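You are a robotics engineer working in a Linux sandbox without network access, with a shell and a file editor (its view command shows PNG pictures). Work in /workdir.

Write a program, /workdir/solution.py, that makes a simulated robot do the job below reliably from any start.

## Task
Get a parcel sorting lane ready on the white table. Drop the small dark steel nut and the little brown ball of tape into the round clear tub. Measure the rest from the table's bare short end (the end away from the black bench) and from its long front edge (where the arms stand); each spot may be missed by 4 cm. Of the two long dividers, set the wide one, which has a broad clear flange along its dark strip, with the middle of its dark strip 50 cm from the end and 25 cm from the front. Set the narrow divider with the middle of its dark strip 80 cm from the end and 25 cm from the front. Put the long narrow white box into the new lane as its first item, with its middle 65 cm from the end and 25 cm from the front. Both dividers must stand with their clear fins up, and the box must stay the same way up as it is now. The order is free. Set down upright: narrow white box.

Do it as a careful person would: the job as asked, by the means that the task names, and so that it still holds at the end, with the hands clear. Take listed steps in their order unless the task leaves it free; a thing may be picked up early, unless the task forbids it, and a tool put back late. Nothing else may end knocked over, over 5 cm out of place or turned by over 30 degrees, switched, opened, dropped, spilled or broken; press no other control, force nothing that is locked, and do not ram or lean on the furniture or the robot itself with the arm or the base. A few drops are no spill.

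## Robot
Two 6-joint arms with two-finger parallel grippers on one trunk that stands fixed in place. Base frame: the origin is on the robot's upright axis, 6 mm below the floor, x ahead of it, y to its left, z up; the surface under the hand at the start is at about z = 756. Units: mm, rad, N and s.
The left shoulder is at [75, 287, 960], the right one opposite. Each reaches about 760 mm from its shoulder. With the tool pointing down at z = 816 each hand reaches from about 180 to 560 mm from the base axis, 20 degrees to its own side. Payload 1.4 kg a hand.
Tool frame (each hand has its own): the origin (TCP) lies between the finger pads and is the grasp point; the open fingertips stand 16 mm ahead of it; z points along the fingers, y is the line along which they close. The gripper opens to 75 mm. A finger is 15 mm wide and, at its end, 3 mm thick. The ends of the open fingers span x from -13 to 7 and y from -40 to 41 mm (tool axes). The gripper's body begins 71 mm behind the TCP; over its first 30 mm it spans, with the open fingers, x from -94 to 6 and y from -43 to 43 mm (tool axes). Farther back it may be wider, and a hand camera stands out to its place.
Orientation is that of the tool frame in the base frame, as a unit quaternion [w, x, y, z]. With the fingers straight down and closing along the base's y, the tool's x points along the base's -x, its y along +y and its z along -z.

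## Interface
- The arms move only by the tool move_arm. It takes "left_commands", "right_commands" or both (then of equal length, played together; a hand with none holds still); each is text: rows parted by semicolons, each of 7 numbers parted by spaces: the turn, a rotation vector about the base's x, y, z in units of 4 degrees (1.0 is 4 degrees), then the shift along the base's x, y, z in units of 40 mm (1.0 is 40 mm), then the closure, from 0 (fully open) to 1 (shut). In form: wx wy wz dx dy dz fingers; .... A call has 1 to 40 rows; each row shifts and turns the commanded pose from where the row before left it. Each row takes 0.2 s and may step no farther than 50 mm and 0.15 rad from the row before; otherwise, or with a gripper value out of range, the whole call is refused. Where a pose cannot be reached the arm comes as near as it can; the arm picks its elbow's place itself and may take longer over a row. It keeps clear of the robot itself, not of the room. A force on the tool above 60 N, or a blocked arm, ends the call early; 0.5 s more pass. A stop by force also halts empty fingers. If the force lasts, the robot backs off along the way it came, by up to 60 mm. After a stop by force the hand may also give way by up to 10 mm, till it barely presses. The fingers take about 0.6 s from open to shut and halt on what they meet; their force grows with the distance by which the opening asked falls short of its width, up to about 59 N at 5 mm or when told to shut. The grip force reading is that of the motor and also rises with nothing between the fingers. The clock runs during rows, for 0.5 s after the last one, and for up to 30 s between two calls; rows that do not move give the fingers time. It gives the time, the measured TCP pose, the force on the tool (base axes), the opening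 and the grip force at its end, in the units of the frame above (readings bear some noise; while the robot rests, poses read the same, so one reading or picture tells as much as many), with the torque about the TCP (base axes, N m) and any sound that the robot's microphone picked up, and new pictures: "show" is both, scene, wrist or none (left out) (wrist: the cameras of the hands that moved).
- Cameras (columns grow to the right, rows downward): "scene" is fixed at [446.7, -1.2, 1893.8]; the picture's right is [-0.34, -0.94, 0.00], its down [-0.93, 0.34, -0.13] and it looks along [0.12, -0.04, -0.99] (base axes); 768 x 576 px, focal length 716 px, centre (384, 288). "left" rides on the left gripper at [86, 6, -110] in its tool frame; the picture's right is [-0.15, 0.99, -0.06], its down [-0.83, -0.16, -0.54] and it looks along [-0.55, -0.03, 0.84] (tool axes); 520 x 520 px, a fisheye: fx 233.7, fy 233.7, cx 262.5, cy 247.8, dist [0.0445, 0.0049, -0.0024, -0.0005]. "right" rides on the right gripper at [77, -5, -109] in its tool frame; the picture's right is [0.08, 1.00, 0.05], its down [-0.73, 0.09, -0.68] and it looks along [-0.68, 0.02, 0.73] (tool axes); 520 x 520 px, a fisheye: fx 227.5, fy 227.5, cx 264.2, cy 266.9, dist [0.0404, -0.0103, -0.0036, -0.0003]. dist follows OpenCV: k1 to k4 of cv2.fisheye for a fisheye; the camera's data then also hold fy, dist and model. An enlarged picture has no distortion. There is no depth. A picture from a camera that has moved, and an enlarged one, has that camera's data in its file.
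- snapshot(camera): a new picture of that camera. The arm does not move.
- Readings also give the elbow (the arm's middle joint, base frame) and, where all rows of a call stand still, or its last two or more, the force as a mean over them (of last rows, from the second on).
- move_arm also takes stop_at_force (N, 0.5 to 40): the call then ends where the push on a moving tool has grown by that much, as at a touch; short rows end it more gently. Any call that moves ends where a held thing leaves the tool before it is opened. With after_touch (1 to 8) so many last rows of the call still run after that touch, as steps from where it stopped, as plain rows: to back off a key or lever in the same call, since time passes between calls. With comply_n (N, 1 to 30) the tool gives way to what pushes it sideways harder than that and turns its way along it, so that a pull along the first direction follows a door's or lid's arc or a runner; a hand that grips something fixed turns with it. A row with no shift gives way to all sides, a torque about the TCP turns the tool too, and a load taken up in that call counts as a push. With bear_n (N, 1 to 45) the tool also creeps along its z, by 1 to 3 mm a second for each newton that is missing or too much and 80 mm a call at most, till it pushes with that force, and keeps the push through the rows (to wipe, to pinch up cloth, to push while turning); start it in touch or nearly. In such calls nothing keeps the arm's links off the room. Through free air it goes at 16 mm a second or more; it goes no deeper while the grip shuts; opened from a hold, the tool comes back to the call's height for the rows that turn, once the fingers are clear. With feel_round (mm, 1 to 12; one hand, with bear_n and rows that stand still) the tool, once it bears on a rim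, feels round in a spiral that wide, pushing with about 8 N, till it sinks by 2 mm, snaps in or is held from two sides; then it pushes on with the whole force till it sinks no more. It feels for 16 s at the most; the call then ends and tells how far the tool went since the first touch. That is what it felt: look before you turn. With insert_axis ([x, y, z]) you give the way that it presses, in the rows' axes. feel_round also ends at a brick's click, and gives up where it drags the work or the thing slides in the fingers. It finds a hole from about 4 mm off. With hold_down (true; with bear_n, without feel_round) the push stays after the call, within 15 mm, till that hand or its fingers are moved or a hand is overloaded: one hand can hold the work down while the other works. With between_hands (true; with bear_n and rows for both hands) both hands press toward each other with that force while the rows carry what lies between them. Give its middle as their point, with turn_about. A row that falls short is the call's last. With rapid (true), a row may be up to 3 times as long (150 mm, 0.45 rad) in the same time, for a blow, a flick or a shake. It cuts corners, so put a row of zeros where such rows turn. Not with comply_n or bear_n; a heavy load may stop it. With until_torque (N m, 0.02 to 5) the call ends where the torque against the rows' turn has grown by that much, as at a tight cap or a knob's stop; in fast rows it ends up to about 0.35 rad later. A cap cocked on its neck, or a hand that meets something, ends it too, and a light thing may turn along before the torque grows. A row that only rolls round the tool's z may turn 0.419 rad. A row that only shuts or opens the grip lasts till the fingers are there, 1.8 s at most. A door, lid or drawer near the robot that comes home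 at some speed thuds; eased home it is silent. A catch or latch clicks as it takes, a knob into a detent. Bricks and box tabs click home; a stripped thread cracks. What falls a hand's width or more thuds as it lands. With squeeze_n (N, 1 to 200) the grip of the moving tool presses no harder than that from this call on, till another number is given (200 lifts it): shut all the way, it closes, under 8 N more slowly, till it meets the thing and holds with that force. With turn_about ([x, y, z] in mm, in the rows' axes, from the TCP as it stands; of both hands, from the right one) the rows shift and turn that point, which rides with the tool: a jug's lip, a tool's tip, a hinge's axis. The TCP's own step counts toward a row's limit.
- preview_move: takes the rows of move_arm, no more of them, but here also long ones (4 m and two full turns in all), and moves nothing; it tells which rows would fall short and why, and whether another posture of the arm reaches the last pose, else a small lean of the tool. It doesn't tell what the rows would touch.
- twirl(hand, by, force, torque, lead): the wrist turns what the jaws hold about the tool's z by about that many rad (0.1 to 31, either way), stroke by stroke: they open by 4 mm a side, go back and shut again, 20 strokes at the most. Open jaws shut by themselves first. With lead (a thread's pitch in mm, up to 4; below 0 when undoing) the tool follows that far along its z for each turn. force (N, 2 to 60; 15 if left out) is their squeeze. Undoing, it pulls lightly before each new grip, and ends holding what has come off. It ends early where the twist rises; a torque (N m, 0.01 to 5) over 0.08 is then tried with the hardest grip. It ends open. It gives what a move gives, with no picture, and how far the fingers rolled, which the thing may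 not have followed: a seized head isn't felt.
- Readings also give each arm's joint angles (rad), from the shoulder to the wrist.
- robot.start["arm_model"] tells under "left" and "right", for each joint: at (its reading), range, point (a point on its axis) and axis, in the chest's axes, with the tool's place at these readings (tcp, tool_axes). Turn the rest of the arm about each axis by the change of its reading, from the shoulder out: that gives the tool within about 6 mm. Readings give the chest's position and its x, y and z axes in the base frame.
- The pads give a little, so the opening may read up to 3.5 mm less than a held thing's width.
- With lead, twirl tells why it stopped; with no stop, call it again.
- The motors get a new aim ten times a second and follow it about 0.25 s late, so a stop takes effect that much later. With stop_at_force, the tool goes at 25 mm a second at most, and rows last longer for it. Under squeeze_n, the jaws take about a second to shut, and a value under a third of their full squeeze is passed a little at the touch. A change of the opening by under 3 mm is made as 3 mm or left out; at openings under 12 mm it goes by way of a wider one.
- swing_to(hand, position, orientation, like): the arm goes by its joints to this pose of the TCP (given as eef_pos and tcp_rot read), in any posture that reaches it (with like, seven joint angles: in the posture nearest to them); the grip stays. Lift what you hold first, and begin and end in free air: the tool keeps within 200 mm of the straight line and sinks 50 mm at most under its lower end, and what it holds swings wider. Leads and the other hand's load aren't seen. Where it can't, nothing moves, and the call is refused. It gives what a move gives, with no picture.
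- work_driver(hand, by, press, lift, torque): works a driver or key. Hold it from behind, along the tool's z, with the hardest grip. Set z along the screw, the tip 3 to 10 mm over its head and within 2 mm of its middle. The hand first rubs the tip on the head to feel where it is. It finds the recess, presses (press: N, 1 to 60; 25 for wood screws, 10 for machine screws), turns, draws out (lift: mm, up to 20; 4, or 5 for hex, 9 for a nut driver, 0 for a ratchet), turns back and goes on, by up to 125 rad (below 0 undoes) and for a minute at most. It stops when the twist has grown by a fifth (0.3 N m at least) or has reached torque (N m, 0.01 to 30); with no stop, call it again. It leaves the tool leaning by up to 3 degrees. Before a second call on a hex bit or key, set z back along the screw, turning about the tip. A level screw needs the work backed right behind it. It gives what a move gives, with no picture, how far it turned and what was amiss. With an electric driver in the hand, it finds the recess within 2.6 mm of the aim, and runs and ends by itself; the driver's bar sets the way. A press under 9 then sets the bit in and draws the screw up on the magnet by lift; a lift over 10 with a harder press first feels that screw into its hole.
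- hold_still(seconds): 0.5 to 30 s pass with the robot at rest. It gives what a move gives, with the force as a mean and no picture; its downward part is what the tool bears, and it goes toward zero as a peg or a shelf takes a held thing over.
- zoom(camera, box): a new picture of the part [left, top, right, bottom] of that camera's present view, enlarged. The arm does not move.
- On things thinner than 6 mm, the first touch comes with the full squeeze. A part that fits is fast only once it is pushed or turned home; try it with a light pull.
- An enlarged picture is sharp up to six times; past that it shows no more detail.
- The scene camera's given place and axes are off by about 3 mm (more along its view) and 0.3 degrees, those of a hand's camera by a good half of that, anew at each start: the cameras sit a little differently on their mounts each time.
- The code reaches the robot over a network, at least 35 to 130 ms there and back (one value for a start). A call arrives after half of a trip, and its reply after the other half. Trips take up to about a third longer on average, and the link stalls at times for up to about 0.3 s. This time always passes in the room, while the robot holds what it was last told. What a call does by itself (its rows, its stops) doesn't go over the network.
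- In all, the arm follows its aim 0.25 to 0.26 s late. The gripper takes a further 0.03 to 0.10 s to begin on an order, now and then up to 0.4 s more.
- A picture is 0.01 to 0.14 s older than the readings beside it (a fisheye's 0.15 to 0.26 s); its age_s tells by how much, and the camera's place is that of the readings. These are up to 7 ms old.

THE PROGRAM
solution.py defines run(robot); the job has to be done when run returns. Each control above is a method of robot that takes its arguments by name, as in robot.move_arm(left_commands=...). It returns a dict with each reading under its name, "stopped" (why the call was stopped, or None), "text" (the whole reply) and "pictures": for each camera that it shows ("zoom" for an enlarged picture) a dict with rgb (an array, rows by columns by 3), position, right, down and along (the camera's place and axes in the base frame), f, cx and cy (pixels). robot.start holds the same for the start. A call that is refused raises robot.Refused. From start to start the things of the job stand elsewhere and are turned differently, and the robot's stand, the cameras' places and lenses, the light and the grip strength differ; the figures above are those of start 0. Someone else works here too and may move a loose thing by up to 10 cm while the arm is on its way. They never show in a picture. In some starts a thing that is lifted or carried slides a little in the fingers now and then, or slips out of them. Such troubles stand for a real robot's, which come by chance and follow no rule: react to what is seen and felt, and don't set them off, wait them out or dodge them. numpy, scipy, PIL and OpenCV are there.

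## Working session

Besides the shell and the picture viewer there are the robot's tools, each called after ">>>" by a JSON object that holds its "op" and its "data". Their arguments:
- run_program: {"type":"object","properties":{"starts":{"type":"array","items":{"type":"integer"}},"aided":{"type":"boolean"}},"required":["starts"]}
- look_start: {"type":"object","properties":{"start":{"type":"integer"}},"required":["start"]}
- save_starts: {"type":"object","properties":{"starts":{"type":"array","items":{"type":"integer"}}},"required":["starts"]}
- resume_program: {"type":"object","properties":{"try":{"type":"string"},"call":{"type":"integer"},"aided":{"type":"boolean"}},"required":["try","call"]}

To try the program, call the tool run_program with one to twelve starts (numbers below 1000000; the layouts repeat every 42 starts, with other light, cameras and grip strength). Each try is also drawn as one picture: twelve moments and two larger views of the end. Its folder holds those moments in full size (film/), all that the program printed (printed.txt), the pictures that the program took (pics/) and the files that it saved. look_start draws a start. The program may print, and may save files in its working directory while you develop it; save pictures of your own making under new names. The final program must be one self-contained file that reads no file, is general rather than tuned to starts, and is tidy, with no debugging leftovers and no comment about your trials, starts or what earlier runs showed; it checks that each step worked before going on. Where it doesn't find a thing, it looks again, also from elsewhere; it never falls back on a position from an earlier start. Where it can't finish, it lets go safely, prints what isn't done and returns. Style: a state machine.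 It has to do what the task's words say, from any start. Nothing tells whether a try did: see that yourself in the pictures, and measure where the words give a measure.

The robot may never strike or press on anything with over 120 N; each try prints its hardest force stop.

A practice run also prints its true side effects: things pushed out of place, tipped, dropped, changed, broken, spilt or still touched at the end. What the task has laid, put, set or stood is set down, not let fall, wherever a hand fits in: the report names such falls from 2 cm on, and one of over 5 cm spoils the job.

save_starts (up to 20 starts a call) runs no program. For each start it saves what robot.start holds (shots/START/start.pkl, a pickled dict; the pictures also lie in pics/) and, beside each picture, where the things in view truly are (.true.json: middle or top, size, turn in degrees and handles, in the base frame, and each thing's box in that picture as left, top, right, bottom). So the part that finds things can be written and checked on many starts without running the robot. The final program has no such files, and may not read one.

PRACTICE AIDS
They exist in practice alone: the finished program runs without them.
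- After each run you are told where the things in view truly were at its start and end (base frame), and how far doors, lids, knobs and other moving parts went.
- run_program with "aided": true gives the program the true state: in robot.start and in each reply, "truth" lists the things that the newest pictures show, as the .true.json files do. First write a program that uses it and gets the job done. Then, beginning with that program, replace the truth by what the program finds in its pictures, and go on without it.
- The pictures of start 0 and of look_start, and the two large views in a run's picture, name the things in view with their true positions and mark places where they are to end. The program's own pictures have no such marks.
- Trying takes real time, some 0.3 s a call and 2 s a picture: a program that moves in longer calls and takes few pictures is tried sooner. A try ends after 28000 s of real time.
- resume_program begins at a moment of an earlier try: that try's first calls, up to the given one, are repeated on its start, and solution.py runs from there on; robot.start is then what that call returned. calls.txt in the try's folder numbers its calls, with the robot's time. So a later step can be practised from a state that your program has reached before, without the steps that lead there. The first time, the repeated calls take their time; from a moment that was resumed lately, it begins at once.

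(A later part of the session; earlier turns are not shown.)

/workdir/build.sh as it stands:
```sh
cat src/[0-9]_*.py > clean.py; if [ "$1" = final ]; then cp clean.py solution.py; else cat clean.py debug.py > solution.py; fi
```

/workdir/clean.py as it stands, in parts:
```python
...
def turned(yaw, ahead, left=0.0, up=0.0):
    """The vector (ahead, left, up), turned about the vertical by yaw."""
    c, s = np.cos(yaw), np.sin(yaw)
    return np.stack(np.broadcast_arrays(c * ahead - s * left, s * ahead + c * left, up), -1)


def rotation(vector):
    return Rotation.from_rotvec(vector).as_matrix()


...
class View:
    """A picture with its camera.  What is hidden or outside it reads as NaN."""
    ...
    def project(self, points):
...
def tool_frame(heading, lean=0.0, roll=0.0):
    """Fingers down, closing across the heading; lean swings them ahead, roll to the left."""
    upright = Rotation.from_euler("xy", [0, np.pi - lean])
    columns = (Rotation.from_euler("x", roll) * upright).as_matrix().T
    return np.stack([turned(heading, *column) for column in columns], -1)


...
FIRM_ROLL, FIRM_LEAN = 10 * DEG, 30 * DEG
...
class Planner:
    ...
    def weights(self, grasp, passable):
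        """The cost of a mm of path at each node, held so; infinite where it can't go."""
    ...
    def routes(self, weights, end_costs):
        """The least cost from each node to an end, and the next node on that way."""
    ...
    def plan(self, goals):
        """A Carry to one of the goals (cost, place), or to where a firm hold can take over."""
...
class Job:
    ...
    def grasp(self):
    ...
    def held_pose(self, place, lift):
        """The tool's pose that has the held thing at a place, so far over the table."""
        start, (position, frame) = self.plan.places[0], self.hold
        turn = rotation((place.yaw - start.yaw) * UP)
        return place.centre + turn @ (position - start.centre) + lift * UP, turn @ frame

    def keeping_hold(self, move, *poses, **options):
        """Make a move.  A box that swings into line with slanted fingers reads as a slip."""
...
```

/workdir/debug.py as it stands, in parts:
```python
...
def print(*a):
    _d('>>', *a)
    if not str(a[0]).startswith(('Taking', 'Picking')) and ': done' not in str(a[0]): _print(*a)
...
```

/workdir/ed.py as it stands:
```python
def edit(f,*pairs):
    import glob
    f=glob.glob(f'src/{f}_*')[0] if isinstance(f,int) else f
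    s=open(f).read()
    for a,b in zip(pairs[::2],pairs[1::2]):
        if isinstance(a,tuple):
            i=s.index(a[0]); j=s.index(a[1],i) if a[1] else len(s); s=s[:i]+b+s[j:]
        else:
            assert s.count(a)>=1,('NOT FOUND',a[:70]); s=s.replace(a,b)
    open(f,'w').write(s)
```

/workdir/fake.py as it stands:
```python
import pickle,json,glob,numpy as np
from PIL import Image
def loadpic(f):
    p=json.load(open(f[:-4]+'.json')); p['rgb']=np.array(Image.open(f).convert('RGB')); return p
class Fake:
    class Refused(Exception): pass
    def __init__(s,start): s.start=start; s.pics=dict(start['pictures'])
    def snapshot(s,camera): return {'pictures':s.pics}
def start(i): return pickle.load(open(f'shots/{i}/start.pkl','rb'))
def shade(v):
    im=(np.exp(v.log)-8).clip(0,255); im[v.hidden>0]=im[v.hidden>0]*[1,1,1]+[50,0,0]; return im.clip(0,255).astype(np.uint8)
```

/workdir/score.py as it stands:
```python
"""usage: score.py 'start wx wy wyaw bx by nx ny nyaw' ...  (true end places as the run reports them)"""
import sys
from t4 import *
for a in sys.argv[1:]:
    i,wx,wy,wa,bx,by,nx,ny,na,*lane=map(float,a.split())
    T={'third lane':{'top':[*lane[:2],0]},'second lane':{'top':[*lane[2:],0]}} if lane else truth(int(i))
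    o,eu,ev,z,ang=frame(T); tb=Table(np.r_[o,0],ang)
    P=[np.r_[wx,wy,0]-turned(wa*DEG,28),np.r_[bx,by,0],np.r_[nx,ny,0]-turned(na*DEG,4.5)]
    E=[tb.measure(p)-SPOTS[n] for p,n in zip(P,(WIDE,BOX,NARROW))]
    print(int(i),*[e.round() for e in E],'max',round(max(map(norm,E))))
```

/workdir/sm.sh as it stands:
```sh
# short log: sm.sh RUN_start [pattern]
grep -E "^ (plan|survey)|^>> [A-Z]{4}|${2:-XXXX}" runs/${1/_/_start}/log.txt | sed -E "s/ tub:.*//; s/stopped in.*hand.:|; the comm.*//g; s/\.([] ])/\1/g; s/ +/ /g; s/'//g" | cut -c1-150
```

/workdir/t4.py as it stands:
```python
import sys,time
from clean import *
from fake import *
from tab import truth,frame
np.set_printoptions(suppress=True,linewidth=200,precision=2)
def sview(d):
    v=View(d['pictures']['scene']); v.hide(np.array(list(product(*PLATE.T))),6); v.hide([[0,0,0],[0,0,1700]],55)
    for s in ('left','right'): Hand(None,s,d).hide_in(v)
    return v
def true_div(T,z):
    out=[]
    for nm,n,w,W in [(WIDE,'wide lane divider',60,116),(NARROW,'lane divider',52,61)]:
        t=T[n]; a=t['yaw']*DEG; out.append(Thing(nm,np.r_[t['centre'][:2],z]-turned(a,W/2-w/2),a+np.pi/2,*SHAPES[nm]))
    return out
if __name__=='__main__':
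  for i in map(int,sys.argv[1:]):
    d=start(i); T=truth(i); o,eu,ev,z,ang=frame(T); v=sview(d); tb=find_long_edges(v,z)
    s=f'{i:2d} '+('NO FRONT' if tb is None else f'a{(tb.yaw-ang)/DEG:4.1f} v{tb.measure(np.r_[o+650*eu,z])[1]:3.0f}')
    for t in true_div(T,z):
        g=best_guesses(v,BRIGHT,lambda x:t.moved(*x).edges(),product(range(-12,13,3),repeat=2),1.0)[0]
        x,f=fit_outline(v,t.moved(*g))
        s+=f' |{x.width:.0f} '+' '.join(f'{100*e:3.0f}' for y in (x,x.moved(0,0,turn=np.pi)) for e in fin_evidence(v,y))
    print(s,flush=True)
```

View /workdir/view/a.png

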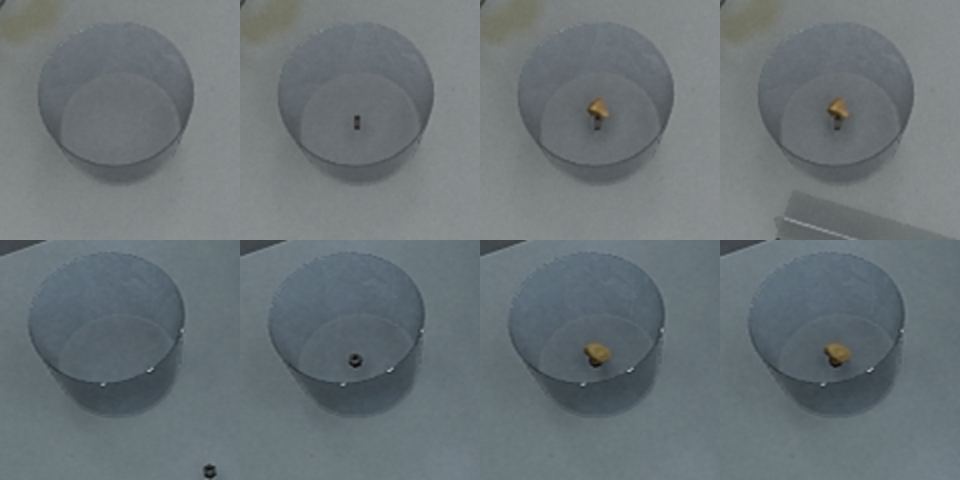

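>>> {"op": "run_program", "data": {"starts": [71233,84007,90311,123457,204161,314159,420029,555556,618034,707107,828427,999983]}}

```text
start 71233: the program ran to its end; ended at 370 s after 237 calls; force stops 0; side effects: none; picture: runs/028_start71233/film.png
truly, at the start (base frame, mm): steel nut middle [278.0, -186.0, 747.0], turned 173.0 degrees; clear tub middle [428.0, -449.0, 779.0], turned -34.0 degrees; tape wad middle [353.0, -265.0, 753.0], turned 120.0 degrees; wide lane divider middle [376.0, 47.0, 767.0], turned -90.0 degrees; third lane top [512.0, -261.0, 743.0], turned -91.0 degrees; narrow white box middle [512.0, 318.0, 788.0], turned -2.0 degrees; second lane edge top [443.0, -120.0, 743.0], turned -91.0 degrees; lane divider middle [377.0, 139.0, 767.0], turned -91.0 degrees; second lane top [555.0, 19.0, 743.0], turned -91.0 degrees
truly, at the end (base frame, mm): steel nut middle [421.0, -452.0, 754.0], turned 73.0 degrees; clear tub middle [428.0, -449.0, 779.0], turned -34.0 degrees; tape wad middle [455.0, -453.0, 755.0], turned 65.0 degrees; wide lane divider middle [455.0, -267.0, 767.0], turned -91.0 degrees; third lane top [512.0, -261.0, 743.0], turned -91.0 degrees; narrow white box middle [465.0, -106.0, 788.0], turned 88.0 degrees; lane divider middle [460.0, 49.0, 767.0], turned -91.0 degrees; second lane top [555.0, 19.0, 743.0], turned -91.0 degrees
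Taking the steel nut with the right hand.
Taking the ball of tape with the right hand.
Taking the wide divider with the right hand.
Taking the wide divider with the right hand.
Taking the narrow divider with the left hand.
Taking the white box with the left hand.
Taking the narrow divider with the left hand.
steel nut: done
ball of tape: done
wide divider: done, 3 mm from its spot
white box: done, 15 mm from its spot
narrow divider: done, 4 mm from its spot

start 84007: the program ran to its end; ended at 341 s after 198 calls; force stops 0; side effects: white box tipped; picture: runs/028_start84007/film.png
truly, at the start (base frame, mm): clear tub middle [691.0, -356.0, 783.0], turned 171.0 degrees; tape wad middle [515.0, -139.0, 753.0], turned 147.0 degrees; wide lane divider middle [543.0, 66.0, 767.0], turned -71.0 degrees; third lane top [561.0, -167.0, 743.0], turned -86.0 degrees; narrow white box middle [662.0, 391.0, 786.0], turned 16.0 degrees; second lane edge top [481.0, -32.0, 743.0], turned -86.0 degrees; lane divider middle [587.0, 234.0, 767.0], turned -86.0 degrees; second lane top [580.0, 115.0, 743.0], turned -86.0 degrees
truly, at the end (base frame, mm): steel nut middle [647.0, -371.0, 751.0], turned 111.0 degrees; clear tub middle [691.0, -356.0, 783.0], turned 171.0 degrees; tape wad middle [709.0, -324.0, 758.0], turned -42.0 degrees; wide lane divider middle [509.0, -166.0, 767.0], turned -86.0 degrees; third lane top [561.0, -167.0, 743.0], turned -86.0 degrees; narrow white box middle [540.0, 388.0, 772.0], turned 33.0 degrees; second lane edge top [481.0, -32.0, 743.0], turned -86.0 degrees; lane divider middle [486.0, 147.0, 767.0], turned -86.0 degrees; second lane top [580.0, 115.0, 743.0], turned -86.0 degrees
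Taking the steel nut with the right hand.
Taking the ball of tape with the right hand.
Taking the wide divider with the right hand.
Taking the white box with the left hand.
Looking for the white box
Taking the narrow divider with the left hand.
Looking for the white box
steel nut: done
ball of tape: done
wide divider: done, 11 mm from its spot
white box: NOT DONE, 613 mm from its spot
narrow divider: done, 5 mm from its spot

start 90311: the program ran to its end; ended at 424 s after 256 calls; force stops 0; side effects: none; picture: runs/028_start90311/film.png
truly, at the start (base frame, mm): steel nut middle [485.0, -202.0, 745.0], turned 23.0 degrees; clear tub middle [605.0, -457.0, 781.0], turned -122.0 degrees; tape wad middle [392.0, -163.0, 751.0], turned -147.0 degrees; wide lane divider middle [385.0, 69.0, 765.0], turned -86.0 degrees; third lane top [550.0, -229.0, 742.0], turned -87.0 degrees; narrow white box middle [410.0, 295.0, 782.0], turned 61.0 degrees; second lane edge top [473.0, -92.0, 742.0], turned -87.0 degrees; lane divider middle [380.0, 161.0, 765.0], turned -87.0 degrees; second lane top [576.0, 53.0, 742.0], turned -87.0 degrees
truly, at the end (base frame, mm): steel nut middle [631.0, -490.0, 749.0], turned 6.0 degrees; clear tub middle [605.0, -457.0, 781.0], turned -122.0 degrees; tape wad middle [622.0, -443.0, 755.0], turned 54.0 degrees; wide lane divider middle [497.0, -234.0, 765.0], turned -87.0 degrees; third lane top [550.0, -229.0, 742.0], turned -87.0 degrees; narrow white box middle [487.0, -58.0, 782.0], turned 93.0 degrees; lane divider middle [481.0, 92.0, 765.0], turned -88.0 degrees; second lane top [576.0, 53.0, 742.0], turned -87.0 degrees
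Taking the steel nut with the right hand.
Taking the ball of tape with the right hand.
DROP: the right arm was stopped in row 4 (right hand): the held thing left the tool; the commanded pose is now the measured one
Taking the ball of tape with the right hand.
Taking the wide divider with the right hand.
Taking the narrow divider with the left hand.
Taking the white box with the left hand.
Taking the white box with the right hand.
Taking the narrow divider with the left hand.
steel nut: done
ball of tape: done
wide divider: done, 2 mm from its spot
white box: done, 4 mm from its spot
narrow divider: done, 3 mm from its spot

start 123457: the program ran to its end; ended at 452 s after 316 calls; force stops 0; side effects: none; picture: runs/028_start123457/film.png
truly, at the start (base frame, mm): steel nut middle [593.0, -262.0, 756.0], turned -75.0 degrees; clear tub middle [712.0, -288.0, 787.0], turned -84.0 degrees; tape wad middle [532.0, -156.0, 762.0], turned -158.0 degrees; wide lane divider middle [582.0, 167.0, 776.0], turned -83.0 degrees; third lane top [522.0, -148.0, 752.0], turned -84.0 degrees; narrow white box middle [578.0, 428.0, 792.0], turned 5.0 degrees; second lane edge top [437.0, -16.0, 752.0], turned -84.0 degrees; lane divider middle [572.0, 258.0, 776.0], turned -84.0 degrees; second lane top [531.0, 135.0, 752.0], turned -84.0 degrees
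truly, at the end (base frame, mm): steel nut middle [681.0, -294.0, 759.0], turned -53.0 degrees; clear tub middle [712.0, -288.0, 787.0], turned -84.0 degrees; tape wad middle [678.0, -262.0, 762.0], turned 173.0 degrees; wide lane divider middle [468.0, -152.0, 776.0], turned -83.0 degrees; third lane top [522.0, -148.0, 752.0], turned -84.0 degrees; narrow white box middle [458.0, 23.0, 792.0], turned 96.0 degrees; lane divider middle [434.0, 162.0, 776.0], turned -84.0 degrees; second lane top [531.0, 135.0, 752.0], turned -84.0 degrees
Taking the steel nut with the right hand.
Taking the ball of tape with the right hand.
Taking the wide divider with the right hand.
GRASP: the fingers do not get down far enough
Taking the wide divider with the right hand.
GRASP: the fingers do not get down far enough
Taking the wide divider with the left hand.
Taking the wide divider with the right hand.
Taking the white box with the left hand.
Taking the narrow divider with the left hand.
steel nut: done
ball of tape: done
wide divider: done, 8 mm from its spot
white box: done, 11 mm from its spot
narrow divider: done, 1 mm from its spot

start 204161: the program ran to its end; ended at 344 s after 213 calls; force stops 0; side effects: none; picture: runs/028_start204161/film.png
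truly, at the start (base frame, mm): steel nut middle [531.0, -168.0, 758.0], turned -126.0 degrees; clear tub middle [532.0, -450.0, 790.0], turned -46.0 degrees; tape wad middle [403.0, -104.0, 764.0], turned 166.0 degrees; wide lane divider middle [384.0, 70.0, 778.0], turned -88.0 degrees; third lane top [537.0, -232.0, 755.0], turned -89.0 degrees; narrow white box middle [480.0, 320.0, 794.0], turned 19.0 degrees; second lane edge top [464.0, -94.0, 755.0], turned -89.0 degrees; lane divider middle [381.0, 162.0, 778.0], turned -89.0 degrees; second lane top [570.0, 49.0, 755.0], turned -89.0 degrees
truly, at the end (base frame, mm): steel nut middle [529.0, -445.0, 762.0], turned -158.0 degrees; clear tub middle [532.0, -450.0, 790.0], turned -46.0 degrees; tape wad middle [564.0, -452.0, 764.0], turned 138.0 degrees; wide lane divider middle [481.0, -247.0, 778.0], turned -89.0 degrees; third lane top [537.0, -232.0, 755.0], turned -89.0 degrees; narrow white box middle [472.0, -76.0, 794.0], turned 92.0 degrees; lane divider middle [473.0, 78.0, 778.0], turned -88.0 degrees; second lane top [570.0, 49.0, 755.0], turned -89.0 degrees
Taking the steel nut with the right hand.
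Taking the ball of tape with the right hand.
Taking the wide divider with the right hand.
Taking the narrow divider with the left hand.
Taking the white box with the left hand.
Taking the narrow divider with the left hand.
steel nut: done
ball of tape: done
wide divider: done, 5 mm from its spot
white box: done, 11 mm from its spot
narrow divider: done, 3 mm from its spot

start 314159: the program ran to its end; ended at 338 s after 206 calls; force stops 0; side effects: none; picture: runs/028_start314159/film.png
truly, at the start (base frame, mm): steel nut middle [531.0, -168.0, 758.0], turned -126.0 degrees; clear tub middle [532.0, -450.0, 790.0], turned -46.0 degrees; tape wad middle [400.0, -103.0, 764.0], turned 167.0 degrees; wide lane divider middle [384.0, 70.0, 778.0], turned -88.0 degrees; third lane top [537.0, -232.0, 755.0], turned -89.0 degrees; narrow white box middle [480.0, 320.0, 794.0], turned 19.0 degrees; second lane edge top [464.0, -94.0, 755.0], turned -89.0 degrees; lane divider middle [381.0, 162.0, 778.0], turned -89.0 degrees; second lane top [570.0, 49.0, 755.0], turned -89.0 degrees
truly, at the end (base frame, mm): steel nut middle [552.0, -442.0, 762.0], turned -6.0 degrees; clear tub middle [532.0, -450.0, 790.0], turned -46.0 degrees; tape wad middle [558.0, -492.0, 769.0], turned -162.0 degrees; wide lane divider middle [485.0, -241.0, 778.0], turned -89.0 degrees; third lane top [537.0, -232.0, 755.0], turned -89.0 degrees; narrow white box middle [474.0, -68.0, 794.0], turned 92.0 degrees; lane divider middle [477.0, 87.0, 778.0], turned -89.0 degrees; second lane top [570.0, 49.0, 755.0], turned -89.0 degrees
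Taking the steel nut with the right hand.
Taking the ball of tape with the right hand.
Taking the wide divider with the right hand.
Taking the narrow divider with the left hand.
Taking the white box with the left hand.
Taking the narrow divider with the left hand.
steel nut: done
ball of tape: done
wide divider: done, 5 mm from its spot
white box: done, 10 mm from its spot
narrow divider: done, 1 mm from its spot

start 420029: the program ran to its end; ended at 340 s after 196 calls; force stops 0; side effects: none; picture: runs/028_start420029/film.png
truly, at the start (base frame, mm): steel nut middle [617.0, -224.0, 757.0], turned 87.0 degrees; clear tub middle [663.0, -486.0, 793.0], turned -96.0 degrees; tape wad middle [495.0, -396.0, 762.0], turned -138.0 degrees; wide lane divider middle [573.0, -88.0, 776.0], turned 73.0 degrees; third lane top [503.0, -308.0, 753.0], turned -96.0 degrees; narrow white box middle [714.0, 249.0, 796.0], turned -65.0 degrees; second lane edge top [448.0, -162.0, 753.0], turned -96.0 degrees; lane divider middle [642.0, 78.0, 776.0], turned -96.0 degrees; second lane top [571.0, -34.0, 753.0], turned -96.0 degrees
truly, at the end (base frame, mm): steel nut middle [632.0, -448.0, 761.0], turned -177.0 degrees; clear tub middle [663.0, -486.0, 793.0], turned -96.0 degrees; tape wad middle [692.0, -512.0, 765.0], turned 85.0 degrees; wide lane divider middle [455.0, -251.0, 776.0], turned 84.0 degrees; third lane top [503.0, -308.0, 753.0], turned -96.0 degrees; narrow white box middle [468.0, -132.0, 796.0], turned -97.0 degrees; second lane edge top [448.0, -162.0, 753.0], turned -96.0 degrees; lane divider middle [484.0, 8.0, 776.0], turned -96.0 degrees; second lane top [571.0, -34.0, 753.0], turned -96.0 degrees
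Taking the steel nut with the right hand.
Taking the ball of tape with the right hand.
Taking the wide divider with the right hand.
Taking the white box with the left hand.
Taking the white box with the right hand.
Taking the narrow divider with the left hand.
steel nut: done
ball of tape: done
wide divider: done, 3 mm from its spot
white box: done, 0 mm from its spot
narrow divider: done, 6 mm from its spot

start 555556: the program ran to its end; ended at 324 s after 180 calls; force stops 0; side effects: none; picture: runs/028_start555556/film.png
truly, at the start (base frame, mm): clear tub middle [542.0, -491.0, 787.0], turned -54.0 degrees; tape wad middle [359.0, -301.0, 758.0], turned -139.0 degrees; wide lane divider middle [503.0, 28.0, 772.0], turned -98.0 degrees; third lane top [450.0, -245.0, 749.0], turned -93.0 degrees; narrow white box middle [603.0, 305.0, 791.0], turned 79.0 degrees; second lane edge top [388.0, -101.0, 749.0], turned -93.0 degrees; lane divider middle [557.0, 148.0, 772.0], turned -93.0 degrees; second lane top [505.0, 33.0, 749.0], turned -93.0 degrees
truly, at the end (base frame, mm): steel nut middle [567.0, -505.0, 756.0], turned -50.0 degrees; clear tub middle [542.0, -491.0, 787.0], turned -54.0 degrees; tape wad middle [545.0, -483.0, 763.0], turned -169.0 degrees; wide lane divider middle [408.0, -243.0, 772.0], turned -93.0 degrees; third lane top [450.0, -245.0, 749.0], turned -93.0 degrees; narrow white box middle [416.0, -60.0, 791.0], turned 87.0 degrees; second lane edge top [388.0, -101.0, 749.0], turned -93.0 degrees; lane divider middle [416.0, 82.0, 772.0], turned -93.0 degrees; second lane top [505.0, 33.0, 749.0], turned -93.0 degrees
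Taking the steel nut with the right hand.
PINCH: the hand's camera does not see the steel nut
Taking the steel nut with the right hand.
Taking the ball of tape with the right hand.
Taking the wide divider with the right hand.
Taking the white box with the left hand.
Taking the narrow divider with the left hand.
steel nut: done
ball of tape: done
wide divider: done, 11 mm from its spot
white box: done, 13 mm from its spot
narrow divider: done, 5 mm from its spot

start 618034: the program ran to its end; ended at 305 s after 186 calls; force stops 0; side effects: none; picture: runs/028_start618034/film.png
truly, at the start (base frame, mm): steel nut middle [555.0, -358.0, 760.0], turned 15.0 degrees; clear tub middle [567.0, -561.0, 794.0], turned 47.0 degrees; tape wad middle [508.0, -312.0, 766.0], turned -38.0 degrees; wide lane divider middle [589.0, 9.0, 780.0], turned -95.0 degrees; third lane top [491.0, -289.0, 757.0], turned -96.0 degrees; narrow white box middle [544.0, 264.0, 796.0], turned -167.0 degrees; second lane edge top [435.0, -143.0, 757.0], turned -96.0 degrees; lane divider middle [598.0, 100.0, 780.0], turned -96.0 degrees; second lane top [558.0, -14.0, 757.0], turned -96.0 degrees
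truly, at the end (base frame, mm): steel nut middle [542.0, -560.0, 764.0], turned 123.0 degrees; clear tub middle [567.0, -561.0, 794.0], turned 47.0 degrees; tape wad middle [609.0, -576.0, 772.0], turned -29.0 degrees; wide lane divider middle [444.0, -293.0, 780.0], turned -96.0 degrees; third lane top [491.0, -289.0, 757.0], turned -96.0 degrees; narrow white box middle [463.0, -98.0, 796.0], turned -96.0 degrees; lane divider middle [475.0, 38.0, 780.0], turned -96.0 degrees; second lane top [558.0, -14.0, 757.0], turned -96.0 degrees
Taking the steel nut with the right hand.
Taking the ball of tape with the right hand.
Taking the wide divider with the right hand.
Taking the white box with the left hand.
Taking the narrow divider with the left hand.
steel nut: done
ball of tape: done
wide divider: done, 9 mm from its spot
white box: done, 16 mm from its spot
narrow divider: done, 5 mm from its spot

start 707107: the program ran to its end; ended at 341 s after 205 calls; force stops 0; side effects: none; picture: runs/028_start707107/film.png
truly, at the start (base frame, mm): steel nut middle [533.0, -340.0, 748.0], turned 119.0 degrees; clear tub middle [571.0, -467.0, 781.0], turned 132.0 degrees; tape wad middle [360.0, -104.0, 754.0], turned -154.0 degrees; wide lane divider middle [501.0, 116.0, 768.0], turned -83.0 degrees; third lane top [500.0, -192.0, 745.0], turned -83.0 degrees; narrow white box middle [484.0, 340.0, 791.0], turned -112.0 degrees; second lane edge top [414.0, -62.0, 745.0], turned -83.0 degrees; lane divider middle [490.0, 207.0, 768.0], turned -83.0 degrees; second lane top [507.0, 90.0, 745.0], turned -83.0 degrees
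truly, at the end (base frame, mm): steel nut middle [489.0, -508.0, 752.0], turned 34.0 degrees; clear tub middle [484.0, -505.0, 781.0], turned 132.0 degrees; tape wad middle [485.0, -506.0, 765.0], turned 145.0 degrees; wide lane divider middle [451.0, -203.0, 768.0], turned -84.0 degrees; third lane top [500.0, -192.0, 745.0], turned -83.0 degrees; narrow white box middle [433.0, -31.0, 791.0], turned -84.0 degrees; lane divider middle [409.0, 113.0, 768.0], turned -83.0 degrees; second lane top [507.0, 90.0, 745.0], turned -83.0 degrees
Taking the steel nut with the right hand.
Taking the ball of tape with the right hand.
Taking the wide divider with the right hand.
Taking the white box with the left hand.
Taking the white box with the right hand.
Taking the narrow divider with the left hand.
steel nut: done
ball of tape: done
wide divider: done, 3 mm from its spot
white box: done, 4 mm from its spot
narrow divider: done, 5 mm from its spot

start 828427: the program ran to its end; ended at 315 s after 193 calls; force stops 0; side effects: none; picture: runs/028_start828427/film.png
truly, at the start (base frame, mm): steel nut middle [593.0, -262.0, 756.0], turned -75.0 degrees; clear tub middle [712.0, -288.0, 787.0], turned -84.0 degrees; tape wad middle [532.0, -157.0, 762.0], turned -158.0 degrees; wide lane divider middle [582.0, 167.0, 776.0], turned -83.0 degrees; third lane top [522.0, -148.0, 752.0], turned -84.0 degrees; narrow white box middle [578.0, 428.0, 792.0], turned 5.0 degrees; second lane edge top [437.0, -16.0, 752.0], turned -84.0 degrees; lane divider middle [572.0, 258.0, 776.0], turned -84.0 degrees; second lane top [531.0, 135.0, 752.0], turned -84.0 degrees
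truly, at the end (base frame, mm): steel nut middle [665.0, -281.0, 759.0], turned -62.0 degrees; clear tub middle [712.0, -288.0, 787.0], turned -84.0 degrees; tape wad middle [748.0, -298.0, 764.0], turned 57.0 degrees; wide lane divider middle [474.0, -142.0, 776.0], turned -83.0 degrees; third lane top [522.0, -148.0, 752.0], turned -84.0 degrees; narrow white box middle [455.0, 22.0, 792.0], turned 97.0 degrees; second lane edge top [437.0, -16.0, 752.0], turned -84.0 degrees; lane divider middle [435.0, 167.0, 776.0], turned -84.0 degrees; second lane top [531.0, 135.0, 752.0], turned -84.0 degrees
Taking the steel nut with the right hand.
Taking the ball of tape with the right hand.
Taking the wide divider with the right hand.
Taking the white box with the left hand.
Taking the narrow divider with the left hand.
steel nut: done
ball of tape: done
wide divider: done, 17 mm from its spot
white box: done, 7 mm from its spot
narrow divider: done, 3 mm from its spot

start 999983: the program ran to its end; ended at 309 s after 176 calls; force stops 0; side effects: none; picture: runs/028_start999983/film.png
truly, at the start (base frame, mm): steel nut middle [548.0, -311.0, 750.0], turned 29.0 degrees; clear tub middle [572.0, -514.0, 787.0], turned -79.0 degrees; tape wad middle [439.0, -288.0, 756.0], turned 140.0 degrees; wide lane divider middle [586.0, 14.0, 770.0], turned -92.0 degrees; third lane top [503.0, -260.0, 746.0], turned -94.0 degrees; narrow white box middle [550.0, 295.0, 792.0], turned -54.0 degrees; second lane edge top [442.0, -116.0, 746.0], turned -94.0 degrees; lane divider middle [582.0, 133.0, 770.0], turned -94.0 degrees; second lane top [560.0, 17.0, 746.0], turned -94.0 degrees
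truly, at the end (base frame, mm): steel nut middle [590.0, -511.0, 757.0], turned 56.0 degrees; clear tub middle [572.0, -514.0, 787.0], turned -79.0 degrees; tape wad middle [546.0, -542.0, 757.0], turned -18.0 degrees; wide lane divider middle [453.0, -248.0, 770.0], turned -93.0 degrees; third lane top [503.0, -260.0, 746.0], turned -94.0 degrees; narrow white box middle [473.0, -68.0, 792.0], turned -94.0 degrees; second lane edge top [442.0, -116.0, 746.0], turned -94.0 degrees; lane divider middle [472.0, 75.0, 770.0], turned -94.0 degrees; second lane top [560.0, 17.0, 746.0], turned -94.0 degrees
Taking the steel nut with the right hand.
Taking the ball of tape with the right hand.
Taking the wide divider with the right hand.
Taking the white box with the left hand.
Taking the narrow divider with the left hand.
steel nut: done
ball of tape: done
wide divider: done, 8 mm from its spot
white box: done, 10 mm from its spot
narrow divider: done, 5 mm from its spot
```

```bash
cd /workdir && cp solution.py final_028.py && cp -r src src_028 && python score.py '71233 455 -267 -91 465 -106 460 49 -91 512 -261 555 19' '90311 497 -234 -87 487 -58 481 92 -88 550 -229 576 53' '123457 468 -152 -83 458 23 434 162 -84 522 -148 531 135' '204161 481 -247 -89 472 -76 473 78 -88 537 -232 570 49' '314159 485 -241 -89 474 -68 477 87 -89 537 -232 570 49' '420029 455 -251 84 468 -132 484 8 -96 503 -308 571 -34' '555556 408 -243 -93 416 -60 416 82 -93 450 -245 505 33' '618034 444 -293 -96 463 -98 475 38 -96 491 -289 558 -14' '707107 451 -203 -84 433 -31 409 113 -83 500 -192 507 90' '828427 474 -142 -83 455 22 435 167 -84 522 -148 531 135' '999983 453 -248 -93 473 -68 472 75 -94 503 -260 560 17' | awk '{printf "%s:%s ", $1,$NF}'; echo; ls runs/028_start84007/pics | grep png | sed -n 24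,40p | tr '\n' ' '; ls runs/028_start84007/film; for r in 021_133 022_217 026_301; do bash sm.sh $r | grep -A1 "plan white" | sed -E 's/wide.*white\[/white[/' | cut -c1-90; done
```

```text
71233:16 90311:9 123457:11 204161:17 314159:10 420029:5 555556:14 618034:18 707107:5 828427:19 999983:21 
098_scene.png 101_right.png 104_right.png 111_scene.png 136_scene.png 138_scene.png 140_left.png 144_left.png 151_scene.png 184_scene.png 186_right.png 188_right.png 193_scene.png 195_left.png 197_left.png 203_scene.png 222_scene.png 00_0s.png
01_22s.png
02_51s.png
03_75s.png
04_102s.png
05_115s.png
06_143s.png
07_172s.png
08_201s.png
09_250s.png
10_289s.png
11_341s.png
 plan white box left turn 0 back 0 lean 0 roll -22 n 7 to [1049 359.8] lift 22.0 22.0
 survey 247.3 white[1060 403]127
 plan white box left turn 3 back 20 lean 28 roll 8 n 44 to [650 250] lift 22.0 22.0
 survey 321.0 white[643 254]-180
 plan white box left turn 0 back 0 lean 0 roll -22 n 7 to [1058.3 363.2] lift 22.0 22.0
 survey 287.3 white[1076 387]126
 plan white box left turn 3 back 0 lean 28 roll 8 n 45 to [650 250] lift 22.0 22.0
 survey 364.0 white[656 247]178
 plan white box left turn 0 back 0 lean 0 roll -22 n 7 to [1049 364.3] lift 22.0 22.0
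 survey 258.8 white[1081 403]127
 plan white box left turn 3 back 20 lean 28 roll 8 n 45 to [650 250] lift 22.0 22.0
 survey 334.9 white[632 249]179
 plan white box left turn 3 back 0 lean 28 roll 0 n 3 to [650 250] lift 22.0 22.0
 survey 378.2 white[650 253]180
```

```bash
cd /workdir && sed -n 113,137p runs/028_start84007/calls.txt | cut -c1-60 | awk 'NR%3==1' ; python - <<'E'
import glob,cv2,numpy as np
from clean import *
from fake import loadpic
d='runs/028_start84007/'
fs=sorted(glob.glob(d+'pics/*.png')); print([f[-14:-4] for f in fs[16:24]])
ims=[]
def crop(f,ref=None):
    p=loadpic(ref or f); im=p['rgb'] if ref is None else cv2.imread(f)[...,::-1].copy()
    if 'scene' not in (ref or f): return cv2.resize(im,(300,300))
    px=View(p).project(np.array([600,390,800.]))*im.shape[1]/768
    return cv2.resize(cv2.getRectSubPix(im,(300,300),tuple(px)),(300,300))
ims=[crop(d+'pics/'+n+'.png') for n in ('136_scene','144_left','151_scene','184_scene')]
cv2.imwrite('view/a.png',np.hstack(ims)[...,::-1])
E
```

```text
113 194.2 s move_arm
116 200.7 s snapshot
119 204.2 s move_arm
122 206.4 s snapshot
125 210.8 s move_arm
128 212.9 s snapshot
131 218.0 s move_arm
134 224.6 s move_arm
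137 229.4 s move_arm
['/057_right', '/066_scene', '/069_scene', '/072_right', '/080_right', '/086_right', '/096_scene', '/098_scene']
```

View /workdir/view/a.png

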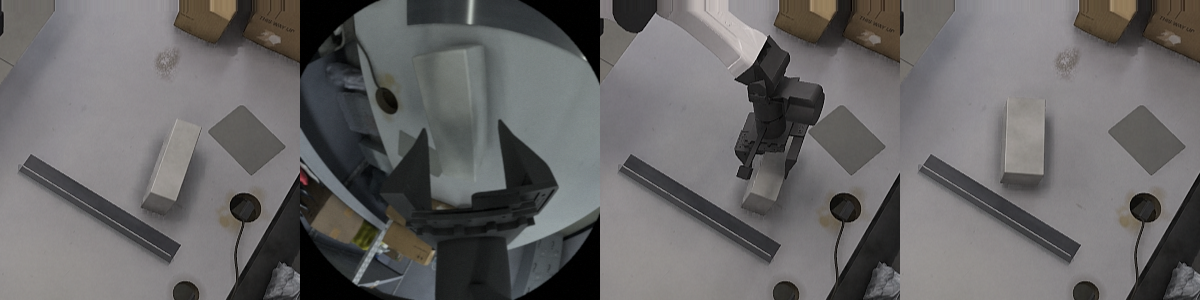

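```bash
cd /workdir && python - <<'E'
from ed import edit
edit(4,'''    def effort(self, thing):
''','''    def at_release(self):
        """A box hangs in line with rolled fingers, so they come upright before they set it down."""
        return self if abs(self.roll) < FIRM_ROLL else replace(self, roll=0.0)

    def effort(self, thing):
''','''            totals, following = self.routes(self.weights(grasp, passable), end_costs)
            if totals''','''            release = grasp.at_release()
            uprighting = 0 if release is grasp else 100 * self.weights(release, passable)
            totals, following = self.routes(self.weights(grasp, passable), end_costs + uprighting)
            if totals''')
edit(5,'''        hand, places, lifts = self.hand, self.plan.places, self.plan.lifts
''','''        hand, grasp, places, lifts = self.hand, self.plan.grasp, self.plan.places, self.plan.lifts
''','''        self.keeping_hold(hand.settle, *poses[-1], tries=3, pace=10)
''','''        upright = rotation(turned(places[0].yaw + grasp.turn, grasp.at_release().roll - grasp.roll))
        self.hold = self.hold[0], upright @ self.hold[1]
        self.keeping_hold(hand.settle, *self.held_pose(places[-1], lifts[-1]), tries=3, pace=10)
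''')
E
sh build.sh; awk 'length>100' clean.py | wc -l; python - <<'E'
from clean import *
print(abs(rotation(turned(1.1,0.38))@tool_frame(1.1,0.3,-0.38)-tool_frame(1.1,0.3,0)).max())
E
grep -E "^ plan.*roll -?(15|22)" runs/0[12]*/log.txt | sed -E 's/.*start([0-9]+).*lean ([0-9]+) roll (-?[0-9]+).*/\1 \2 \3/' | awk '{printf "L%d:%s/%s ", $1%42,$2,$3}'
```

```text
0
1.1102230246251565e-16
L28:28/-15 L28:28/-15 L28:28/-15 L28:28/-15 L31:28/-22 L7:0/-22 L7:0/-22 L7:0/-22 L10:28/15 L28:28/-15 L31:0/-15 L7:0/-22 L7:15/15 L7:0/-22 L7:0/-22 L7:0/-22 L28:28/-15 L31:0/-15 L7:0/-22 L28:28/-15 
```

>>> {"op": "run_program", "data": {"starts": [84007,217,385,427]}}

```text
start 84007: the program ran to its end; ended at 364 s after 219 calls; force stops 0; side effects: none; picture: runs/029_start84007/film.png
truly, at the start (base frame, mm): clear tub middle [691.0, -356.0, 783.0], turned 171.0 degrees; tape wad middle [515.0, -139.0, 753.0], turned 147.0 degrees; wide lane divider middle [543.0, 66.0, 767.0], turned -71.0 degrees; third lane top [561.0, -167.0, 743.0], turned -86.0 degrees; narrow white box middle [662.0, 391.0, 786.0], turned 16.0 degrees; second lane edge top [481.0, -32.0, 743.0], turned -86.0 degrees; lane divider middle [587.0, 234.0, 767.0], turned -86.0 degrees; second lane top [580.0, 115.0, 743.0], turned -86.0 degrees
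truly, at the end (base frame, mm): steel nut middle [655.0, -358.0, 751.0], turned -65.0 degrees; clear tub middle [691.0, -356.0, 783.0], turned 171.0 degrees; tape wad middle [685.0, -350.0, 759.0], turned 51.0 degrees; wide lane divider middle [507.0, -168.0, 767.0], turned -86.0 degrees; third lane top [561.0, -167.0, 743.0], turned -86.0 degrees; narrow white box middle [500.0, -5.0, 786.0], turned 94.0 degrees; second lane edge top [481.0, -32.0, 743.0], turned -86.0 degrees; lane divider middle [484.0, 146.0, 767.0], turned -86.0 degrees; second lane top [580.0, 115.0, 743.0], turned -86.0 degrees
wide [509. 252.]0 narro[800. 253.]0 tub[278. 419.]-4 white[645. 254.]-180 tub:['ball of tape', 'steel nut'] [1, 1, 1, 2, 1] cpu 32

start 217: the program ran to its end; ended at 387 s after 237 calls; force stops 0; side effects: none; picture: runs/029_start217/film.png
truly, at the start (base frame, mm): steel nut middle [656.0, -136.0, 746.0], turned -28.0 degrees; clear tub middle [691.0, -356.0, 783.0], turned 171.0 degrees; tape wad middle [513.0, -137.0, 753.0], turned 148.0 degrees; wide lane divider middle [543.0, 66.0, 767.0], turned -71.0 degrees; third lane top [561.0, -167.0, 743.0], turned -86.0 degrees; narrow white box middle [662.0, 392.0, 786.0], turned 16.0 degrees; second lane edge top [481.0, -32.0, 743.0], turned -86.0 degrees; lane divider middle [587.0, 234.0, 767.0], turned -86.0 degrees; second lane top [580.0, 115.0, 743.0], turned -86.0 degrees
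truly, at the end (base frame, mm): steel nut middle [660.0, -358.0, 751.0], turned -51.0 degrees; clear tub middle [691.0, -356.0, 783.0], turned 171.0 degrees; tape wad middle [721.0, -360.0, 754.0], turned 15.0 degrees; wide lane divider middle [507.0, -185.0, 767.0], turned -86.0 degrees; third lane top [561.0, -167.0, 743.0], turned -86.0 degrees; narrow white box middle [503.0, -18.0, 786.0], turned 94.0 degrees; second lane edge top [481.0, -32.0, 743.0], turned -86.0 degrees; lane divider middle [488.0, 134.0, 767.0], turned -86.0 degrees; second lane top [580.0, 115.0, 743.0], turned -86.0 degrees
Looking for the table's bare end
PINCH: the hand's camera does not see the steel nut
CARRY: the left arm was stopped in row 6 (left hand): the held thing left the tool; the commanded pose is now the measured one
wide [509. 247.]-0 narro[803. 251.]-0 white[648. 254.]-180 tub[297. 417.]-4 tub:['ball of tape', 'steel nut'] [2, 1, 1, 2, 1] cpu 33

start 385: the program ran to its end; ended at 351 s after 204 calls; force stops 0; side effects: none; picture: runs/029_start385/film.png
truly, at the start (base frame, mm): steel nut middle [656.0, -136.0, 746.0], turned -28.0 degrees; clear tub middle [691.0, -356.0, 783.0], turned 171.0 degrees; tape wad middle [516.0, -140.0, 754.0], turned 147.0 degrees; wide lane divider middle [543.0, 66.0, 767.0], turned -71.0 degrees; third lane top [561.0, -167.0, 743.0], turned -86.0 degrees; narrow white box middle [662.0, 391.0, 786.0], turned 16.0 degrees; second lane edge top [481.0, -32.0, 743.0], turned -86.0 degrees; lane divider middle [587.0, 234.0, 767.0], turned -86.0 degrees; second lane top [580.0, 115.0, 743.0], turned -86.0 degrees
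truly, at the end (base frame, mm): clear tub middle [691.0, -356.0, 783.0], turned 171.0 degrees; tape wad middle [705.0, -348.0, 754.0], turned 7.0 degrees; wide lane divider middle [507.0, -169.0, 767.0], turned -85.0 degrees; third lane top [561.0, -167.0, 743.0], turned -86.0 degrees; narrow white box middle [502.0, -8.0, 786.0], turned 95.0 degrees; second lane edge top [481.0, -32.0, 743.0], turned -86.0 degrees; lane divider middle [485.0, 147.0, 767.0], turned -86.0 degrees; second lane top [580.0, 115.0, 743.0], turned -86.0 degrees
Looking for the steel nut
CARRY: the left arm was stopped in row 9 (left hand): the held thing left the tool; the commanded pose is now the measured one
wide [508. 249.]0 narro[799. 251.]-0 white[642. 256.]-180 tub[277. 418.]-5 tub:['ball of tape', 'steel nut'] [1, 1, 1, 2, 1] cpu 32

start 427: the program ran to its end; ended at 378 s after 236 calls; force stops 0; side effects: none; picture: runs/029_start427/film.png
truly, at the start (base frame, mm): clear tub middle [691.0, -356.0, 783.0], turned 171.0 degrees; tape wad middle [516.0, -140.0, 754.0], turned 147.0 degrees; wide lane divider middle [543.0, 66.0, 767.0], turned -71.0 degrees; third lane top [561.0, -167.0, 743.0], turned -86.0 degrees; narrow white box middle [662.0, 392.0, 786.0], turned 16.0 degrees; second lane edge top [481.0, -32.0, 743.0], turned -86.0 degrees; lane divider middle [587.0, 234.0, 767.0], turned -86.0 degrees; second lane top [580.0, 115.0, 743.0], turned -86.0 degrees
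truly, at the end (base frame, mm): steel nut middle [645.0, -356.0, 751.0], turned -71.0 degrees; clear tub middle [691.0, -356.0, 783.0], turned 171.0 degrees; tape wad middle [729.0, -367.0, 756.0], turned 60.0 degrees; wide lane divider middle [506.0, -169.0, 767.0], turned -86.0 degrees; third lane top [561.0, -167.0, 743.0], turned -86.0 degrees; narrow white box middle [497.0, -11.0, 786.0], turned 94.0 degrees; second lane edge top [481.0, -32.0, 743.0], turned -86.0 degrees; lane divider middle [486.0, 148.0, 767.0], turned -86.0 degrees; second lane top [580.0, 115.0, 743.0], turned -86.0 degrees
PINCH: the hand's camera does not see the steel nut
CARRY: the left arm was stopped in row 10 (left hand): the held thing left the tool; the commanded pose is now the measured one
wide [508. 248.]-0 narro[801. 252.]0 white[639. 250.]180 tub[278. 419.]-4 tub:['ball of tape', 'steel nut'] [2, 1, 1, 2, 1] cpu 33
```

```bash
cd /workdir && for r in 84007 217 385 427; do bash sm.sh 029_$r | grep -A2 "plan white" | grep -v "plan narrow" | sed -E 's/wide.*white\[/white[/; s/ plan white box//; s/lift.*//; s/the left arm.*//' | tr '\n' '|' | cut -c1-220; echo; done; sed -n '/plan white/,/survey/p' runs/029_start385/log.txt | sed -n '/fingers 0/,/nudge/p' | head -11 | sed -E "s/ +/ /g" | cut -c1-95; python - <<'E'
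import glob,cv2,numpy as np
from clean import *
from fake import loadpic
fs=sorted(glob.glob('runs/029_start385/pics/*_scene.png')); row=[]
for f in (fs[3],fs[5],fs[7],fs[-1]):
    p=loadpic(f); px=View(p).project(np.array((691,-356,765.)))
    row.append(cv2.resize(cv2.getRectSubPix(p['rgb'],(130,130),tuple(px)),(240,240),interpolation=cv2.INTER_CUBIC))
cv2.imwrite('view/a.png',np.hstack(row)[...,::-1])
E
```

```text
 left turn 0 back 0 lean 0 roll -22 n 8 to [1061.8 349.1] | survey 248.3 white[1063 318]121| left turn 3 back 0 lean 28 roll 0 n 40 to [650 250] | survey 318.7 white[645 254]-180|

 left turn 0 back 0 lean 0 roll -22 n 8 to [1059.4 347.3] |>> CARRY: | survey 268.1 white[1069 365]120 tub[297 417]-4| left turn 3 back 0 lean 28 roll 0 n 43 to [650 250] | survey 342.2 white[648 254]-180 tub[297 417]-4|

 left turn 3 back 0 lean 28 roll 22 n 7 to [1043.6 365 ] |>> CARRY: | survey 239.1 white[1040 387]131 tub[277 418]-5| left turn 3 back 20 lean 28 roll 0 n 43 to [650 250] | survey 307.1 white[642 256]-180 tub[277 418]-5|

 left turn 3 back 0 lean 28 roll 22 n 7 to [1044 365.1] |>> CARRY: | survey 269.8 white[1042 370]129 tub[278 419]-4| left turn 3 back 0 lean 28 roll 0 n 43 to [650 250] | survey 336.4 white[639 250]180 tub[278 419]-4|

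 fingers 0 -> 71.0 7.1 [663.7 387.5 814.2]
 follow l 1 [651.6 397. 836.2] err [ -2.9 -6.1 -17.9] [-0.1 2. -0.5] w 68.6 F [ 0.2 -1.6 -1.7] 
 follow l 1 [651.6 397. 836.2] err [-10.4 2.3 -12.1] [-0.4 2.7 0.5] w 68.6 F [ 6.9 1.6 -4.4] 
 follow l 1 [651.6 397. 836.2] err [1.3 1.8 1.2] [ 0.2 -0. 0.2] w 68.6 F [15.8 5.6 -3.8] 
 follow l 5 [582.5 397.3 836.2] err [-0.4 -1. 3.1] [ 1.5 0.9 -1. ] w 68.6 F [ 7.3 1.9 -3.5] 
 fingers 0 -> 20.5 0.0 [596.7 396.9 865.6]
>> CARRY: the left arm was stopped in row 9 (left hand): the held thing left the tool; the comm
 fingers 0 -> 0.0 0.5 [596.5 397.2 865.3]
 fingers 75.0 -> 74.8 0.1 [596.6 396.9 865.6]
 follow l 1 [580.6 403.3 893.1] err [ 1.9 0.8 -4.7] [0.1 0.3 0.3] w 74.8 F [ 7.3 1.8 -0.2] 
 follow l 1 [556.1 413.1 935.6] err [-0. -0.7 -3.5] [-0.3 0.3 -0.1] w 74.8 F [ 5.6 2.1 -0.1] 
```

View /workdir/view/a.png

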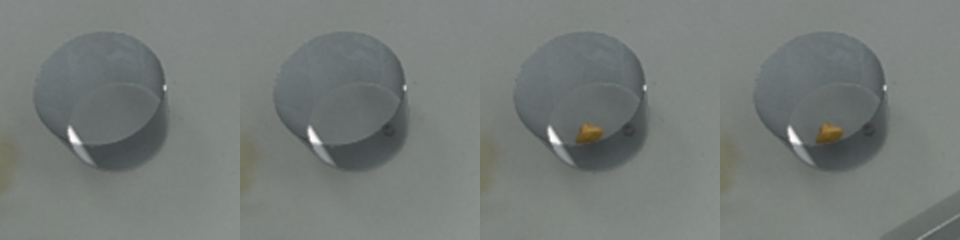

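```bash
cd /workdir && for r in 029_start84007 029_start217 029_start427 026_start301 026_start322 024_start241; do echo "== $r $(grep 'close white' runs/$r/log.txt | head -1 | grep -oE '\([0-9.]+\)\)')"; sed -n '/plan white/,/survey/p' runs/$r/log.txt | sed '/survey/q' | sed -n '/fingers 0/,/fingers 75/p' | grep -E "follow|fingers 0" | sed -E "s/ +/ /g; s/follow l [0-9]+ \[[^]]*\] err//; s/\] \[[^]]*\] w/] w/; s/ F \[.*\]//" | tr '\n' ';' | cut -c1-330; echo; done
```

```text
== 029_start84007 (71.9))
 fingers 0 -> 65.3 11.3 [662.4 373.8 824.7];  [ -6.5 -0.6 -20.5] w 64.7 ;  [-14.5 -2. -18.3] w 63.7 ;  [-6. -0.7 -4.7] w 63.7 ;  [0.3 0.4 0.1] w 63.7 ;  [ 1.8 -4.4 3.8] w 63.7 ;  [ 0.1 -0.3 1.1] w 63.7 ;  [ 6.7 2.9 15.6] w 63.7 ;  [1.2 1.4 0.9] w 63.7 ;  [1.2 0.5 1.8] w 63.7 ;  [ 1.3 -0.6 12.5] w 63.4 ;

== 029_start217 (54.8))
 fingers 0 -> 68.2 11.5 [654.4 395.6 821.3]; fingers 0 -> 63.4 8.5 [647.4 394. 830.2];  [ 0.1 -0.4 -11.5] w 62.9 ;  [-5.2 -0.5 -6.9] w 60.7 ;  [-5.2 -1.4 -6.4] w 60.7 ;  [-4.7 -0.5 -6.2] w 60.7 ;  [ 1.5 -1.7 4.7] w 60.5 ;  [-2. -0.2 1.1] w 60.5 ; fingers 0 -> 13.0 0.0 [571.5 407.3 871.1]; fingers 0 -> 0.0 35.0 [571.5 407.2 871. 

== 029_start427 (55.7))
 fingers 0 -> 67.6 6.9 [663.9 389.4 819.7];  [ -1.7 -5. -17.3] w 64.6 ;  [-5.2 -0. -6.1] w 64.2 ;  [-1.3 1.4 -2.7] w 64.2 ;  [2.2 3. 6.8] w 64.2 ; fingers 0 -> 22.8 0.1 [588.5 399.7 861.1]; fingers 0 -> 0.0 15.6 [588.2 400.4 861.4];

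== 026_start301 (59.9))
 fingers 0 -> 71.3 7.5 [666.9 380. 807.3]; fingers 0 -> 66.0 9.3 [659.5 379.4 816.9];  [ -1.7 1.1 -10.1] w 64.4 ;  [-4.8 -0.5 -4.8] w 62.4 ;  [-4.4 -0.5 -4.6] w 62.4 ;  [-3.5 -0.4 -4. ] w 62.4 ;  [ 0.2 -1.9 -1.9] w 60.7 ;  [-1.3 -1.4 -1.9] w 60.7 ;  [ 2.6 0.5 10.7] w 60.1 ;  [ 5.5 0.9 22.2] w 60.1 ;

== 026_start322 (61.2))
 fingers 0 -> 71.0 8.8 [659.7 291.3 819.5];  [ -1. 5.2 -20.2] w 70.5 ;  [-10.7 -0.2 -7.7] w 67.0 ;  [-3.7 -1. -7.1] w 67.0 ;  [ 0.8 0. -2.6] w 67.0 ;  [-0.8 -3.9 0.9] w 67.0 ;  [-0.5 -1.3 0.4] w 67.0 ;  [ 0.8 -0.2 7.5] w 67.0 ;  [ 5.3 0.3 18.2] w 67.0 ;

== 024_start241 (58.7))
 fingers 0 -> 62.7 9.8 [608.7 256.1 802.5];  [ -5.7 0.6 -16. ] w 58.8 ;  [-4.8 0.9 -9.3] w 58.8 ;  [2.6 0.9 4.5] w 58.8 ;  [ 2. -1.2 2.9] w 58.8 ;  [1.4 4.4 4.2] w 58.8 ;  [-0.5 -1. 3.6] w 58.8 ;  [0.4 0.1 0.7] w 58.8 ;  [ 0.4 -0.4 0.5] w 58.8 ;  [ 1.2 -0.5 4.2] w 58.8 ;  [ 0.7 -0.4 7.2] w 58.8 ;
```

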